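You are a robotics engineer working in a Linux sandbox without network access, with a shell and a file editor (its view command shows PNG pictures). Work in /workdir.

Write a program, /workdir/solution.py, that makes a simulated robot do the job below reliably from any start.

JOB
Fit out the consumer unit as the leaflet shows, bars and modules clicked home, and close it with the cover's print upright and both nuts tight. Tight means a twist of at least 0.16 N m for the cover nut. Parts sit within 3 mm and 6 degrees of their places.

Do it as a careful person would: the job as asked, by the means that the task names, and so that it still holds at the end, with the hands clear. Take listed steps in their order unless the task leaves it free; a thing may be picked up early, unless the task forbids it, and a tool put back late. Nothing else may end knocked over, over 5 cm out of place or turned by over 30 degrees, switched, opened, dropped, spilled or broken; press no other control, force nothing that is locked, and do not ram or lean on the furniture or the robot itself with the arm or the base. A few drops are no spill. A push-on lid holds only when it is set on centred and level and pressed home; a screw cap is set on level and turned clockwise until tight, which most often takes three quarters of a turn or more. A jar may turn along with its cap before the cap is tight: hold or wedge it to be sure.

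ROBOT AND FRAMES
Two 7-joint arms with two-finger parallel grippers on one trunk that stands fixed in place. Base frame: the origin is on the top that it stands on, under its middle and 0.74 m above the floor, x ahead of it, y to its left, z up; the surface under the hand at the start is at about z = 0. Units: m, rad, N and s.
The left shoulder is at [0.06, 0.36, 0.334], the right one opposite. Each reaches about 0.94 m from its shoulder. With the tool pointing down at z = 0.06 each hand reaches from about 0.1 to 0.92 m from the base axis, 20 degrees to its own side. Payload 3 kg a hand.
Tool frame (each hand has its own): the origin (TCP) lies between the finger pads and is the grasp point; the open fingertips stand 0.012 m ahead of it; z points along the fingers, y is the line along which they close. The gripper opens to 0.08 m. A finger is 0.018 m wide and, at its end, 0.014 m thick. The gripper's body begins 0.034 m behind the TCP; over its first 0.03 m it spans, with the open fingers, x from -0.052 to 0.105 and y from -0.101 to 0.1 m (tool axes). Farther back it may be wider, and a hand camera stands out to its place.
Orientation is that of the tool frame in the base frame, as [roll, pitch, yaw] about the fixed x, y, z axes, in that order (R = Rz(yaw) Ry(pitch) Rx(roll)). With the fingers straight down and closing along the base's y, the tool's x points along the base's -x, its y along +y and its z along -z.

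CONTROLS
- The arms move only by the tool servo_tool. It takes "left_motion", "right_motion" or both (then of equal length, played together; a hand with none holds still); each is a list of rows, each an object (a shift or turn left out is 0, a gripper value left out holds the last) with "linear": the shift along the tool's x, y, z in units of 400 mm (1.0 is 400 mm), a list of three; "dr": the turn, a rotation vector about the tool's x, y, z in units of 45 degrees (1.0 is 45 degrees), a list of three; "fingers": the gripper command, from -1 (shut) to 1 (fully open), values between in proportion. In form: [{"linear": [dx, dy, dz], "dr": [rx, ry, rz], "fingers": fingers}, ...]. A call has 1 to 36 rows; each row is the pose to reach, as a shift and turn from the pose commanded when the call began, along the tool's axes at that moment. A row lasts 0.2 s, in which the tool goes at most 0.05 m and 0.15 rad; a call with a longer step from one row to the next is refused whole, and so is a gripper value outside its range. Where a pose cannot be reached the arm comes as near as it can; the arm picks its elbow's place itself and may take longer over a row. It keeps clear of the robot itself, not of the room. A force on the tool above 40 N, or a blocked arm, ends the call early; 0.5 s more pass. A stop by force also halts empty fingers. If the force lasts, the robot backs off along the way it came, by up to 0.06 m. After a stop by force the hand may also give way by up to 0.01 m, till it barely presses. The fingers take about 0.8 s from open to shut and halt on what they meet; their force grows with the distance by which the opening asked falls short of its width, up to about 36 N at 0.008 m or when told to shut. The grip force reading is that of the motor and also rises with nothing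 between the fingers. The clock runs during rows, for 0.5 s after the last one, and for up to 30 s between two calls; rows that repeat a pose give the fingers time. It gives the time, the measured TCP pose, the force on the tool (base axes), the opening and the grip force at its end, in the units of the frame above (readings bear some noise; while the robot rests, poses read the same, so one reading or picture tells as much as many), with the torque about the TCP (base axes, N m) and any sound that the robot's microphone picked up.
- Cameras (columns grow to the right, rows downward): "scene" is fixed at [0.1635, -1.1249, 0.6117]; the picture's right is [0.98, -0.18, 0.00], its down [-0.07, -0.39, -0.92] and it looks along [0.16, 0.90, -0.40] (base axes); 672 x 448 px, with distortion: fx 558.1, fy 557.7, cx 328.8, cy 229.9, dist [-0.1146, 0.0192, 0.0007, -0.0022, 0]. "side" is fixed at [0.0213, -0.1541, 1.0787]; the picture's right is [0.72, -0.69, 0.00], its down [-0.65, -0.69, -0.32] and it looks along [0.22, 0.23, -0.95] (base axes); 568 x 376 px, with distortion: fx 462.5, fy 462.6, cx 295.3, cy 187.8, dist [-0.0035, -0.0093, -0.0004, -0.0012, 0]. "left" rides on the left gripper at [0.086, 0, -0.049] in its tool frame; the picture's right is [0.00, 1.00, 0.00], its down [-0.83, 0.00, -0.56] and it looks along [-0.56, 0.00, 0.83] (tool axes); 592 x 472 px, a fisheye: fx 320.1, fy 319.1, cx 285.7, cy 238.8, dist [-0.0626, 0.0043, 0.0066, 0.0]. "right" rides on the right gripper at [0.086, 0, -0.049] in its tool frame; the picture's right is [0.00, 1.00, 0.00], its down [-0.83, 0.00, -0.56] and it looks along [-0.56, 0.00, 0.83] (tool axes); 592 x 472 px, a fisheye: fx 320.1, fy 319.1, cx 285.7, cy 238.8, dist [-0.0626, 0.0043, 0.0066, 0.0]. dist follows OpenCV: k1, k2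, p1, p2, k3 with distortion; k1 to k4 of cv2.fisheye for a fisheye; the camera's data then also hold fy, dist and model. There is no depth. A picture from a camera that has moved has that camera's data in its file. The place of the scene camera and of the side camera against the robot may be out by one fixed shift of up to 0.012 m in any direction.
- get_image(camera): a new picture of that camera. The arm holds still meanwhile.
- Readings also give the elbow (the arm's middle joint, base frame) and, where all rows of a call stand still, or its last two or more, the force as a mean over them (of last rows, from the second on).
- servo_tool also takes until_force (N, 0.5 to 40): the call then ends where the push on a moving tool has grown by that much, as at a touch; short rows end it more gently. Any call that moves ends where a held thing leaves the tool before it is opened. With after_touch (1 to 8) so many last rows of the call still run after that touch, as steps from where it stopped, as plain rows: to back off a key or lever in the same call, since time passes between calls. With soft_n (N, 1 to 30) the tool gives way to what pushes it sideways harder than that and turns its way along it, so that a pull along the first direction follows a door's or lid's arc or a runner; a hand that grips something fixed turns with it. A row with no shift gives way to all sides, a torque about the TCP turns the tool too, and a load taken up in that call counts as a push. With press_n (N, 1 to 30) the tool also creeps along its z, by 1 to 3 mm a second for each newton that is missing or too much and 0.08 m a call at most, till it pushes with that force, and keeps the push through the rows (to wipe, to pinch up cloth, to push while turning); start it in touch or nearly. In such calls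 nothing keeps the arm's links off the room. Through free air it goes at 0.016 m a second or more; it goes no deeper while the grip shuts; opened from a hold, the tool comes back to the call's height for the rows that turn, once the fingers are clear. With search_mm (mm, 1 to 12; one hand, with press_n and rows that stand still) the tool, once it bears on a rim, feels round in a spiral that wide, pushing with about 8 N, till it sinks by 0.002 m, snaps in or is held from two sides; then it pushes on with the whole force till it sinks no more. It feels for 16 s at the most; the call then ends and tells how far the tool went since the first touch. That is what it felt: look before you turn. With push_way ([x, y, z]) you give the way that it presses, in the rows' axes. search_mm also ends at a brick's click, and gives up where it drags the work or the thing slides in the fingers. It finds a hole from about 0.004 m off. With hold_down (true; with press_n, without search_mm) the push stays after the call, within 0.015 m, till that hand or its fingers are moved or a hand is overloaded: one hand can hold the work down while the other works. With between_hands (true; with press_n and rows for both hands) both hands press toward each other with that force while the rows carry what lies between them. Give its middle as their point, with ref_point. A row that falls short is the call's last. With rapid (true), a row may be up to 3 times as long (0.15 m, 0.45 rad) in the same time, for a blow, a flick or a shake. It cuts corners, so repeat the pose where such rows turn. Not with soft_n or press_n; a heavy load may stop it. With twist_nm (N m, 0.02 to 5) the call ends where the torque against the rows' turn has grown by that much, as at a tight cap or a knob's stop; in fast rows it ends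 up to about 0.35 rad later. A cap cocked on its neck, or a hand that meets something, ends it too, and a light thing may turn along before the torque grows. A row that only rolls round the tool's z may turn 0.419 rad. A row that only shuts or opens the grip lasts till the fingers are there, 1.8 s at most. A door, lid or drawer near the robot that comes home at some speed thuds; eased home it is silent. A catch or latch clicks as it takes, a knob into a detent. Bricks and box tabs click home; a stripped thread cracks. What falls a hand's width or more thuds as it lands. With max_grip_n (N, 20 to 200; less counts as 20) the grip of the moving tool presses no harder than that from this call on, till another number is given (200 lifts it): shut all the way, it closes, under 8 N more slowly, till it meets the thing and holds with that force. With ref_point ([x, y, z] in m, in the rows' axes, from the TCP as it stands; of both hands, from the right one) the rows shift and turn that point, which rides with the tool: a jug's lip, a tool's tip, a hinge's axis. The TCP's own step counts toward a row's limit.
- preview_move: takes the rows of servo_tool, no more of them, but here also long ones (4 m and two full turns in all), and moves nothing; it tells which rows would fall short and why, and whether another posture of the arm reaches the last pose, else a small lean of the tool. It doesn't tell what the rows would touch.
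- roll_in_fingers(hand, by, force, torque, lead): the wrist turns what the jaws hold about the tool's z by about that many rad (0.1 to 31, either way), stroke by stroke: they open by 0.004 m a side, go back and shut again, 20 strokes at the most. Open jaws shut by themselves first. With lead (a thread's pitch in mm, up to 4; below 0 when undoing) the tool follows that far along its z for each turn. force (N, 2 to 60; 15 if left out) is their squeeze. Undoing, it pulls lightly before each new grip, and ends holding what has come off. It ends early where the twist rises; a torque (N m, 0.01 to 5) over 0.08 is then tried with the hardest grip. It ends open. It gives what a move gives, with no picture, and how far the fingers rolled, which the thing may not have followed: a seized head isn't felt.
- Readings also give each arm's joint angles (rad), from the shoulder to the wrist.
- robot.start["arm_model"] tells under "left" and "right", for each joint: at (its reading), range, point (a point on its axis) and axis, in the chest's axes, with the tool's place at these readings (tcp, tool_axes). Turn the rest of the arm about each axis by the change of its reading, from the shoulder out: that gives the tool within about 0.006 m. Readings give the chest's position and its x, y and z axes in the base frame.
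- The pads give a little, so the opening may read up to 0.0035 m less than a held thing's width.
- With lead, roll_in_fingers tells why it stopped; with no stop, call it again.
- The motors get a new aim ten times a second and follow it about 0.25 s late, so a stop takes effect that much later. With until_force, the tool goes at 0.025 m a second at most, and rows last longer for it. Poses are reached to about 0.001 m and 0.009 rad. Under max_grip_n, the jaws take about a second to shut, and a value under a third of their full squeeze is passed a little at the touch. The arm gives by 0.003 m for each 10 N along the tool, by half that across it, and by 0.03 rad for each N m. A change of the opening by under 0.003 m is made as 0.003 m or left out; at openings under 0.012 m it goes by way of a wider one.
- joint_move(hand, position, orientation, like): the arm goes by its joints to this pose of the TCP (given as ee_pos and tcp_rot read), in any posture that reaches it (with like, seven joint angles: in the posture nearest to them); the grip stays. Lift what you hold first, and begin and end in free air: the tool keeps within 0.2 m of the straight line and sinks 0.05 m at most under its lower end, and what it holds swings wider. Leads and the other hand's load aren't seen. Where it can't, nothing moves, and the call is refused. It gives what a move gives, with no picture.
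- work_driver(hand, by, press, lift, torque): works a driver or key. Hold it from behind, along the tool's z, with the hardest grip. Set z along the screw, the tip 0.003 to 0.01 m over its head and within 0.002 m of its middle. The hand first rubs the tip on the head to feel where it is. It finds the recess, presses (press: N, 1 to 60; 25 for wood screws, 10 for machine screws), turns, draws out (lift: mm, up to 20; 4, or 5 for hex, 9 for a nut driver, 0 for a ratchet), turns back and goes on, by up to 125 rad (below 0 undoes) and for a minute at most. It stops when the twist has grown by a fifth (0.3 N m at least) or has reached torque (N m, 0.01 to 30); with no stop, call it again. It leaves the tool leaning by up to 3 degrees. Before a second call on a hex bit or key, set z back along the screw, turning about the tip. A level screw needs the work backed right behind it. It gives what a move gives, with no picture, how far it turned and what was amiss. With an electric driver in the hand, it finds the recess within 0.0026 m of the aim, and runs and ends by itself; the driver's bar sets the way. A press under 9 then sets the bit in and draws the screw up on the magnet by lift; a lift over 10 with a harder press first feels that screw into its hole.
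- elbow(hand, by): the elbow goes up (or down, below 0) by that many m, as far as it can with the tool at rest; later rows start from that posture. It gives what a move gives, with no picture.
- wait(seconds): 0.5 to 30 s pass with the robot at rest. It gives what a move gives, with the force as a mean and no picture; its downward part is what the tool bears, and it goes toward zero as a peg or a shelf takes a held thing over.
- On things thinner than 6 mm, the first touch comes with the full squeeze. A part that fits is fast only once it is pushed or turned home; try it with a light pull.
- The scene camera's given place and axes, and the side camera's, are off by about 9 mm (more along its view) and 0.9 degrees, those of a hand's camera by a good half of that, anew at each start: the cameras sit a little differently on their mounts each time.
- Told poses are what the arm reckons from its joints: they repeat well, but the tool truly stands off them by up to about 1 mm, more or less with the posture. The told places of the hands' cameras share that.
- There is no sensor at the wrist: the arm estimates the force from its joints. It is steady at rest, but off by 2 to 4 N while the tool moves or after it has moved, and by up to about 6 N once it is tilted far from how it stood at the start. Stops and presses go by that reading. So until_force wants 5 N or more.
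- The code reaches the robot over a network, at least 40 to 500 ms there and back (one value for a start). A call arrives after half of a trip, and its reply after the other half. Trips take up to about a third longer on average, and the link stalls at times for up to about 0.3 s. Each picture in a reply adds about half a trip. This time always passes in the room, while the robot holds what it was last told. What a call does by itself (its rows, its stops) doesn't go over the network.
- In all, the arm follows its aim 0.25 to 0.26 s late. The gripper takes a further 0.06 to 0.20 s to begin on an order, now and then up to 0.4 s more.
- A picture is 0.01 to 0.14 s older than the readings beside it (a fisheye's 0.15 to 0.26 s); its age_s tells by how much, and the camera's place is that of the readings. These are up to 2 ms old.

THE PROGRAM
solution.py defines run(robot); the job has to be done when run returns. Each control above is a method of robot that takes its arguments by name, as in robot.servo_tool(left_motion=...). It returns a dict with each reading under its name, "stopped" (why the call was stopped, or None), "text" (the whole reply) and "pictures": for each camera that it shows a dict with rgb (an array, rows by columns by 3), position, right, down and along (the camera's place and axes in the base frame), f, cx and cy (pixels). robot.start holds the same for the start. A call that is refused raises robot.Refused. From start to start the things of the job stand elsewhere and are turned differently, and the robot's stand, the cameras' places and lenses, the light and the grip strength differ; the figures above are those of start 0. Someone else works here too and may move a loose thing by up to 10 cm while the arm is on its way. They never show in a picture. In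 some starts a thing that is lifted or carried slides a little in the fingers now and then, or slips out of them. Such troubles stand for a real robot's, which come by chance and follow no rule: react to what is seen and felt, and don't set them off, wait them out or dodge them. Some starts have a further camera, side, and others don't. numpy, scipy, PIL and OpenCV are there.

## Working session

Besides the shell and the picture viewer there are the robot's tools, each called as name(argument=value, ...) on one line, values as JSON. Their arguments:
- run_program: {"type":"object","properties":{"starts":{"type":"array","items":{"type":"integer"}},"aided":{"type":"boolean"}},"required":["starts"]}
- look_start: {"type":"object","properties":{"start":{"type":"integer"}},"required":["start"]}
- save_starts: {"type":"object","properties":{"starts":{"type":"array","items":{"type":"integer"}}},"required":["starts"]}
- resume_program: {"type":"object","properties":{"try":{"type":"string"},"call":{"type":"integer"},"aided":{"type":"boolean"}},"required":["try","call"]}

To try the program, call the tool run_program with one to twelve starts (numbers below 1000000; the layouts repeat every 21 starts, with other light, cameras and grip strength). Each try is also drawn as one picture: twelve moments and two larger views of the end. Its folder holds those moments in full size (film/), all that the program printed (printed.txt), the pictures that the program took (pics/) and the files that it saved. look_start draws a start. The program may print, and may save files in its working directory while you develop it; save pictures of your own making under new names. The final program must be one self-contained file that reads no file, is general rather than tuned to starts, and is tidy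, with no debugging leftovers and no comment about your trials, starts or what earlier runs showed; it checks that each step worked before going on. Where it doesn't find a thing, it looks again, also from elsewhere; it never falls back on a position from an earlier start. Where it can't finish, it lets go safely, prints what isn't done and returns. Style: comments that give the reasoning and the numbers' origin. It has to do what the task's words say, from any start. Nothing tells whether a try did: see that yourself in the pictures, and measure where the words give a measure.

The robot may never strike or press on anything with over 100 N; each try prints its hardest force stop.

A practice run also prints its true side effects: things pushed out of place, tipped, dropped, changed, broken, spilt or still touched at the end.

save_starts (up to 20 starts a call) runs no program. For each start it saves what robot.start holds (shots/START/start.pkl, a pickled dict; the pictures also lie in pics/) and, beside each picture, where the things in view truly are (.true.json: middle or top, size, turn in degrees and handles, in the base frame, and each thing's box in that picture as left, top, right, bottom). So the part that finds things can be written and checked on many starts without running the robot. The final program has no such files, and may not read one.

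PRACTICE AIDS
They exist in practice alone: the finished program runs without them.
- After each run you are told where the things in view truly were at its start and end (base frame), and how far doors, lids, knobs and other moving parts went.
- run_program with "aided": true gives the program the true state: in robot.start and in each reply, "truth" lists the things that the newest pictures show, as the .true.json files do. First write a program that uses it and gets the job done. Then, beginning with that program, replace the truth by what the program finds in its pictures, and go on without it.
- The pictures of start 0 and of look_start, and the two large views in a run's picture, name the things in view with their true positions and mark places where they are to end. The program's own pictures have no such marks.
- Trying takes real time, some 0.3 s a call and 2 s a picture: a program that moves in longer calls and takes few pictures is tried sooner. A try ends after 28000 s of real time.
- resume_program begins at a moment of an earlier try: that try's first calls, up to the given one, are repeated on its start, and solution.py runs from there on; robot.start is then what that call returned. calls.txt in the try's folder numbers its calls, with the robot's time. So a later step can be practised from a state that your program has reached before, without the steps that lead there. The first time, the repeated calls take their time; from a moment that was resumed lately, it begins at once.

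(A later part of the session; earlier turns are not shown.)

```bash
cd /workdir; cat src/c_model.py | sed -n 95,191p; sed -n '1,/^def look_round/p' src/h_survey.py | head -270
```

```text
            if is_round:
                angles = np.linspace(0, 2 * np.pi, max(8, int(2 * np.pi * h[0] / step)), endpoint=False)
                radial = np.c_[np.cos(angles), np.sin(angles), 0 * angles]
                for level in (1, -1)[:1 + bulky]:
                    points.append(m + radial * h[0] + level * UP * h[2])
                    ways.append(np.cross(UP, radial))
                across = np.cross(UP, eye - m)
                lines = [(m + s * h[0] * across / np.linalg.norm(across), 2) for s in (-1, 1) if bulky]
            else:
                for signs in itertools.product((-1, 0, 1), repeat=3):
                    if signs.count(0) == 1 and (bulky or signs[2] == 1):
                        lines.append((m + h * signs, signs.index(0)))
            for centre, axis in lines:
                count = int(np.clip(2 * h[axis] / step, 1, 30))
                way = np.tile(np.eye(3)[axis], (count, 1))
                points.append(centre + way * ((np.arange(count) + 1) / (count + 1) * 2 - 1)[:, None] * h[axis])
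                ways.append(way)
        return np.concatenate(points), np.concatenate(ways)


def module_shape(colour):
    poles = (-PITCH / 2, PITCH / 2) if colour in ('red', 'yellow') else (0,)
    half = len(poles) * PITCH / 2 - 0.2
    blocks = [block('light', 0, 0, half, 41, 6, SHOULDER), block('light', 0, 0, half, 22.5, SHOULDER, NOSE)]
    blocks += [block('light', 0, y, half, 11.5, 0, 6, edges=False) for y in (-29.5, 29.5)]
    blocks += [patch('hole', x, SLOT_Y, 4.25, 1.75, SHOULDER + 0.15) for x in poles]
    if colour == 'blank':
        return Shape(blocks)
    blocks += [patch('dark', x, y, 3.75, 3.75, SHOULDER + 0.4, True) for x in poles for y in (32, -28.5)]
    blocks.append(patch(colour, 0, 13.5, half - 0.75, 7.5, NOSE + 0.9))
    if colour == 'orange':
        return Shape(blocks + [block(colour, 0, -8, 6, 6, NOSE, 70, True)])
    return Shape(blocks + [patch('dark', 0, -7, half - 2.5, 9, NOSE + 0.9),
                           block(colour, 0, -11.75, half - 2.8, 3.25, NOSE, LEVER, edges=False)])


def unit_shape():
    blocks = [block('board', 0, 0, 157, 102, 0, 12, edges=False), block('case', 0, 0, 142, 87, 12, 15, edges=False),
              block('case', 0, -WALL_Y, 145, 1.5, 12, 45), block('case', 0, WALL_Y, 47, 1.5, 12, 45),
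              block('case', 2, 0, 120, 12.5, 15, 20.5, edges=False), block('black', -119.5, 0, 2, 21, 15, 49, edges=False),
              patch('white', 0, -55, 117.5, 8, 15.2, edges=False)]
    for s, colour in ((-1, 'blue'), (1, 'green')):
        blocks += [block('case', s * 143.5, 0, 1.5, 87, 12, 45), block('case', s * 109, WALL_Y, 36, 1.5, 12, 45),
                   block('case', s * NOTCH_X, WALL_Y, 13, 1.5, 12, NOTCH_SEAT, edges=False),
                   block('case', 2, s * 15, 120, 2.5, 15, 27.5, edges=False),
                   block('light', s * STUD_X, 0, 6, 6, 15, POST_TOP, True, False),
                   block('light', s * STUD_X, 0, 2.5, 2.5, POST_TOP, STUD_TOP, True, False),
                   block('case', s * POCKET_X, POCKET_Y, 44, 8, 15, POCKET_SEAT, edges=False),
                   patch(colour, s * POCKET_X, POCKET_Y, 41, 6, POCKET_SEAT + 0.1)]
        for r in (-1, 1):
            blocks += [block('case', s * POCKET_X, POCKET_Y + r * 9.25, 46.5, 1.25, 15, 28, edges=False),
                       block('case', s * POCKET_X + r * 45.25, POCKET_Y, 1.25, 8, 15, 28, edges=False)]
    blocks += [patch('dark', x, 0, 8, 2.5, 20.6) for x in range(-100, 101, 40)]
    blocks += [patch('slate' if colour == 'blank' else colour, x, -55, 17 if x < -50 else 8, 7, 15.3) for colour, x in ROW]
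    return Shape(blocks)


def bar_shape(colour, shaded):
    """The ledge beside the brass lies in its shade."""
    return Shape([block(colour, 0, 0, 43, 7, 0, 14), patch(shaded, 0, 0, 43, 7, 14.05, edges=False),
                  block('brass', 0, 0, 40, 4, 14, 22)])


def cover_shape():
    blocks = [patch('yellow', -100, -68, 7, 7, COVER_TOP + 0.2, True, False)]
    for s in (-1, 1):
        blocks += [block('white', 0, s * 56.8, 145.5, 33.6, COVER_TOP - 3, COVER_TOP),
                   block('white', s * 131.85, 0, 13.65, 23.2, COVER_TOP - 3, COVER_TOP),
                   block('white', 0, s * 88.9, 145.5, 1.5, 0, COVER_TOP - 3, edges=False),
                   block('white', s * 144, 0, 1.5, 87, 0, COVER_TOP - 3, edges=False),
                   block('light', 0, s * 60, 24, 6, COVER_TOP, 55),
                   patch('hole', s * STUD_X, 0, 3.5, 3.5, COVER_TOP + 0.1, True)]
    return Shape(blocks)


MODULES, BARS = list(dict(ROW)), ['neutral', 'earth']
SHAPES = {colour: module_shape(colour) for colour in MODULES}
SHAPES.update(
    unit=unit_shape(), cover=cover_shape(), neutral=bar_shape('blue', 'navy'), earth=bar_shape('green', 'moss'),
    inlet=Shape([block('black', 0, y, 15.2, 2.3, 0.9, 24) for y in (-4.5, 4.5)] + [block('black', 0, 0, 12, 2.2, 0.9, 24)]),
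    comb=Shape([block('slate', 0, 0, 62, 4, 10, 21)] + [block('copper', x, 0, 3.2, 0.9, 0, 10) for x in range(-54, 55, 18)]),
    holder=Shape([block('wood', 0, y, 57, 8, -HOLDER_FLOOR, TOOTH, edges=False) for y in (-10, 10)]),
    nut=Shape([block('knurl', 0, 0, 10, 10, 6, NUT_TOP, True), block('knurl', 0, 0, 5.3, 5.3, 0, 6, True),
               patch('nut', 0, 0, 9.9, 9.9, NUT_TOP + 0.05, True, False), patch('bore', 0, 0, 2.8, 2.8, NUT_TOP + 0.1, True),
               patch('bore', 0, 0, 2.8, 2.8, 0, True)]))
# The leaflet's board, with z along it from its foot; it leans back by 30 degrees on a light stand 140 mm deep.
LEAFLET, LEANING = Shape([block('white', 1, 0, 1, 210, 7, 307)]), pose(R=turn(1, 30 * DEG))
TABLE_END = 600  # to either side of the unit
TABLE = Shape([block('wood', 400, 0, 450, 750, -40, 0, edges=False)])


def hand_shape(opening):
    """What the hand hides from its own camera, with a little to spare."""
    y = opening / MM / 2
    return Shape([block('hidden', 0, 0, 22, 104, -100, -32)]
                 + [block('hidden', 0, s * (y + 7.5), 10.5, 8.3, -12, 13.5) for s in (-1, 1)]
                 + [block('hidden', 0, s * (y + 15), 12, 14, -36, -7) for s in (-1, 1)])


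# ---------------------------------------------------------------- looking round

CAMERA, GAZE = np.array([0.086, 0, -0.049]), np.array([-0.56, 0, 0.83])  # in the tool frame, as the robot's data give them
AREA = (0.08, -0.70), (0.68, 0.70)  # the part of the table that the hands can work on
# Camera places for the left arm (mirrored for the right): each spot of AREA is seen from at least three.
LOOKOUTS = [(0.40, 0.10), (0.22, 0.08), (0.25, 0.27), (0.42, 0.30), (0.44, 0.50), (0.24, 0.50)]


def viewpoint(target, distance, yaw, lean):
    R = downward(yaw, lean)
    return pose(np.asarray(target) - R @ (CAMERA + distance * GAZE), R)


def look_from(arm, poses):
    """A view from the first of some poses that the arm can get to."""
    for T in poses:
        if arm.ranked(T, arm.burden()):
            arm.travel_to(T)
            return arm.look()
    raise NoWay(f'the {arm.side} arm cannot get to a place to look from')


def look_down(arm, x, y, height=0.33):
    """With the camera's side toward the arm's own base and leaning by 34 degrees, the camera looks straight down."""
    inward = np.arctan2(arm.chain.shoulder[1] - y, arm.chain.shoulder[0] - x)
    return look_from(arm, (viewpoint((x, y, height + dz), 0, inward + swing * DEG, lean * DEG)
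                           for dz in (0, 0.06) for lean in (30, 15, 45) for swing in (0, 45, -45)))


def find_unit(cell):
    """The strip and the pockets make the unit unmistakable. The least blue part of a view is wood: a first white."""
    for arm, x, y in ((cell.left, 0.34, 0.05), (cell.left, 0.34, 0.3), (cell.right, 0.34, -0.05), (cell.right, 0.34, -0.3)):
        arm.take_over()
        view = look_down(arm, x, y, 0.38)
        colours = view.rgb[view.clear > 0]
        blueness = colours[:, 2] / (colours[:, 0] + 1)
        arm.white = np.median(colours[blueness < np.percentile(blueness, 40)], axis=0) / PAINT['wood']
        view.correct(arm.mount, arm.white)
        T = next(Plan([view], (0.1, y - 0.35), (0.62, y + 0.35)).candidates(SHAPES['unit'], WORLD, cell.furniture()[2:4]))[1]
        T, support = fit([view], SHAPES['unit'], T, [], (0.008, 0.008, 0.008, 0.01, 0.01, 0.05), (7, 5, 3, 2))
        if support > 0.6:
            cell.unit = flat(*T[:2, 3], yaw_of(T))
            return view
    raise Trouble('the consumer unit is nowhere to be seen')


def floor_colour(view, unit):
    """The colour of the case's floor, in the free lanes on both sides of the rail."""
    points = np.array([(x, y, 15) for x in range(-110, 111, 5) for y in (-40, -35, -30, 30, 35, 40)]) * MM
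    pixels = view.project(apply(unit, points))[None]
    return np.median(sample(view.rgb, pixels)[sample(view.clear, pixels) > 0], axis=0)


def calibrate(arm):
    """Find how the camera sits on the hand: the unit must come out level and in one place from every side."""
    cell, shape = arm.cell, SHAPES['unit']
    middle, yaw = apply(cell.unit, (0, 0, 0.02)), yaw_of(cell.unit)
    views = [look_from(arm, (viewpoint(middle, distance + far, yaw + (side + swing) * DEG, lean * DEG)
                             for far in (0, 0.04, 0.08) for swing in (0, 20, -20)))
             for side, distance, lean in ((0, 0.21, 0), (-45, 0.27, 30), (-90, 0.21, 5), (-135, 0.27, 30), (180, 0.21, 0))]
    for needed, span in ((2, 18), (3, 6), (4, 3)):
        steps = np.arange(-span, span + 1, 3)
        arm.white = np.median([floor_colour(view, cell.unit) for view in views], axis=0)
        sights = []
        for view in views:
            view.correct(arm.mount, arm.white)
            T = scan([view], shape, cell.unit, [], grid(steps, steps, steps[::2], yaw=(-1, 1)), 4)
            T, support = fit([view], shape, T, [], [0.006] * 3 + [0.02] * 3, (7, 5, 3, 2, 1.5))
            if support > 0.7:
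                sights.append((view.told, inv(view.T) @ T))
        if len(sights) < needed:
            raise Trouble(f'the {arm.side} camera does not see the unit well enough')

        def misses(v):
            # The arm's poses are good to about 0.5 mm and 0.004 rad; the mount is off by about 6 mm and 0.01 rad.
            off = [untwist(inv(cell.unit @ flat(*v[6:])) @ told @ twist(v[:6]) @ seen) for told, seen in sights]
            return np.r_[(np.array(off) / ([0.0005] * 3 + [0.004] * 3)).ravel(), v[:6] / ([0.006] * 3 + [0.01] * 3)]

        v = least_squares(misses, np.zeros(9), loss='soft_l1', x_scale=0.001).x
        arm.mount, cell.unit = twist(v[:6]), cell.unit @ flat(*v[6:])
    return views


def looks_down(arm, places, height=0.33):
    """Views from those of some places that the arm can get to."""
    views = []
    for x, y in places:
        with contextlib.suppress(NoWay):
            views.append(look_down(arm, x, y, height))
    return views


def sweep(arm, shift=0.0):
    return looks_down(arm, [(x + shift, (y + shift) * np.sign(arm.chain.shoulder[1])) for x, y in LOOKOUTS])


WANTED = ['cover', 'neutral', 'earth'] + [colour for colour, _ in ROW] + ['comb', 'inlet', 'inlet', 'nut', 'nut']
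ON_TABLE = (0.004, 0.004, 0.0007, 0.004, 0.004, 0.1)  # how far a thing that stands on the table may be off


def best_views(views, T, count=3):
    """The nearest views that show a place."""
    shown = [v for v in views if sample(v.clear, v.project(T[None, None, :3, 3]))[0, 0] > 0.5]
    return sorted(shown, key=lambda v: np.linalg.norm(v.eye - T[:3, 3]))[:count]


def refine(views, shape, T, others, span=4.5):
    """The exact pose of a thing on the table near T, and the share of its edges that the views have there."""
    frame, steps = pose(apply(T, shape.centre)), np.arange(-span, span + 0.1, 1.5)
    T = scan(views, shape, T, others, grid(steps, steps, yaw=range(-9, 10, 3)), 2.5, frame)
    return fit(views, shape, T, others, ON_TABLE, (3, 2, 1.5), pose(apply(T, shape.centre)))


def take_stock(cell, views, area=AREA):
    """Add to the known things those that are still missing and that the views show."""
    plan = Plan(views, *area)
    for kind in dict.fromkeys(WANTED):
        count = missing(cell).count(kind)
        shape, found = SHAPES[kind], []
        rest = laid_flat(shape, WORLD)
        taken = cell.furniture()[1:] + [s.bounds(T) for s, T in cell.scene() if s is not SHAPES['holder']]
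        for score, T in itertools.islice(plan.candidates(shape, rest, taken), 25 if count else 0):
            chosen = apart(found)[:count]
            if score < 0.4 or (len(chosen) == count and score < 0.88 * min(f[1] for f in chosen)):
                break
            T, support = refine(best_views(views, T), shape, T, cell.scene())
            alone = all(np.linalg.norm((T - t.T)[:3, 3]) > 0.013 for t in cell.loose())
            if support > (0.5 if kind == 'nut' else 0.55) and alone:
                found.append((score * support, score, T))
        cell.things += [Thing(kind, T) for *_, T in apart(found)[:count]]


def apart(found):
    """Of findings (merit, ..., pose) for one place, only the best."""
    kept = []
    for finding in sorted(found, key=lambda f: -f[0]):
        if all(np.linalg.norm(finding[-1][:2, 3] - other[-1][:2, 3]) > 0.018 for other in kept):
            kept.append(finding)
    return kept


def missing(cell):
    return [kind for kind in dict.fromkeys(WANTED)
            for _ in range(WANTED.count(kind) - sum(t.kind == kind for t in cell.things))]


def find_leaflet(cell, views):
    """Measure where the leaflet stands behind the unit: the hands pass close by, and it is easily pushed away."""
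    foot = cell.unit @ flat(0, 0.16, 90 * DEG)
    views = sorted(views, key=lambda view: np.linalg.norm(view.eye - foot[:3, 3]))[:6]
    shifts = grid(range(-45, 46, 5), range(-100, 101, 5), yaw=range(-9, 10))
    T = scan(views, LEAFLET, foot @ LEANING, cell.scene(), shifts, 4, foot)
    T, support = fit(views, LEAFLET, T, cell.scene(), ON_TABLE, (4, 3, 2), foot)
    debug(f'leaflet {support:.2f}', inv(foot) @ T @ inv(LEANING))
    if support > 0.6:
        cell.leaflet = T


def survey(cell):
    find_leaflet(cell, [find_unit(cell)])
    views = []
    for arm in cell.arms:
        arm.take_over()
        calibrate(arm)
        views += sweep(arm)
    take_stock(cell, views)
    cell.things += [Thing('holder', t.T) for t in cell.things if t.kind == 'comb']
    find_leaflet(cell, views)
    cell.note_table()


# ---------------------------------------------------------------- looking for what has gone

def lookalikes(kind):
    """The modules that differ from one only by their noses."""
    return [other for other in MODULES if kind in MODULES and SHAPES[other].size[0] == SHAPES[kind].size[0]]


def identify(cell, views, module):
    """Tell the kind and the way round of a standing module by the colours on its nose. True if it was mistaken."""
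    spots, sights = apply(module.T, grid(range(-6, 7, 2), range(-20, 21, 2), (NOSE,))[:, :3]), []
    for view in views if module.kind in MODULES and module.T[2, 2] > 0.9 else ():
        pixels, distances = view.project(spots), np.linalg.norm(spots - view.eye, axis=1)
        rays = view.rays(pixels)
        bare = view.shows(pixels) & (trace(cell.scene(without=module) + [view.hand], view, rays)[0] > distances)
        if bare.mean() > 0.9 and distances[0] < 0.33:
            sights.append((view, rays[bare], sample(view.tones, pixels[None, bare])[0]))

    def score(guess):
        kind, T = guess
        like = [resemblance(tones, trace([(SHAPES[kind], T)], view, rays)[2]).mean() for view, rays, tones in sights]
        return np.mean(like) - {'blank': 0.2, 'black': 0.05}.get(kind, 0)  # blur makes every colour greyer

    if not sights:
        return False
    best = max(itertools.product(lookalikes(module.kind), (module.T, module.T @ flat(0, 0, np.pi))), key=score)
    mistaken = score(best) > score((module.kind, module.T)) + 0.02
    if mistaken:
        debug(f'identify {module.kind} {score((module.kind, module.T)):.2f} as {best[0]} {score(best):.2f}')
        module.kind, module.T = best
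        share_names(cell)
    return mistaken


def share_names(cell):
    """On their sides the modules look alike, so a fallen one gives up its name to one that stands."""
    for thing in [t for t in cell.things if t.fallen]:
        free = [kind for kind in lookalikes(thing.kind) if kind in missing(cell)]
        if free and sum(t.kind == thing.kind for t in cell.things) > WANTED.count(thing.kind):
            thing.kind = free[0]


def check_things(cell, views, but=None):
    """Forget those loose things that the views should show and do not."""
    for thing in [t for t in cell.loose() if t is not but]:
        near, others = best_views(views, thing.T), cell.scene(without=thing)
        edges = [e for e in (Edges(view, thing.shape, thing.T, others) for view in near) if len(e.points) > 15]
        if len(edges) > 1 and max(e.support(thing.T[None])[0] for e in edges) < 0.7:
            T, support = refine(near, thing.shape, thing.T, others)
            debug(f'check {thing.kind} {support:.2f}', inv(thing.T) @ T)
            if support > (0.4 if thing.kind == 'nut' or thing.fallen else 0.6):  # brass stands out little from the wood
                thing.T = T
                identify(cell, near, thing)
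            elif np.linalg.norm(near[0].eye[:2] - thing.T[:2, 3]) < 0.25:
                cell.things.remove(thing)


def paints_of(kinds):
    """The paints that cover most of some things, and None, since their colours change with the way they lie."""
    return {None} | {p for shape in map(SHAPES.get, kinds)
                     for p in shape.paint[shape.bulky & (shape.half.max(axis=1) > 0.2 * shape.size.max())]}


def suspects(cell, views, area):
    """Where to look closer, as (middle, half width): at patches in the colour of what is missing, and, because grey
    on grey hardly shows from afar, at the unit."""
    windows = [Window(view, cell.backdrop(), view.eye * [1, 1, 0], 0.32, 2 * MM) for view in views]
    ground = Ground(cell.scene(), *area)
    covered = cv2.GaussianBlur(ground.covered(windows, paints_of(missing(cell))), (0, 0), 1.5)
    places = ground.points.reshape(-1, 3)
    x, y, _ = np.abs(apply(inv(cell.unit), places)).T
    covered = covered.ravel() * (x < (TABLE_END - 10) * MM) * ((x > 0.14) | (y > 0.085))
    found = [(0.1, apply(cell.unit, (0, 0, 0.04)), 0.18)] * bool((ground.height > 0.012).any())
    while len(found) < 4 and covered.max() > 0.04:
        peak = places[covered.argmax()]
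        near = np.linalg.norm(places - peak, axis=1) < 0.08
        found.append((covered.max(), np.average(places[near], axis=0, weights=np.maximum(covered[near], 0) ** 2), 0.1))
        covered[near] = 0
    debug('suspects ' + ' '.join(f'{f[0]:.2f} {f[1].round(2)}' for f in found))
    return [f[1:] for f in sorted(found, key=lambda f: -f[0])]


def look_round(arm, middle, distance):
```

```bash
cd /workdir && cmp solution.py dev/solution_068.py && echo same && python3 -m py_compile solution.py && echo compiles && wc -l solution.py && grep -nE "open\(|np\.load|pickle|imread|imwrite|truth" solution.py | head; ls -d */ | head -30
```

```text
same
compiles
2603 solution.py
__pycache__/
dev/
pics/
runs/
shots/
src/
start0/
view/
```

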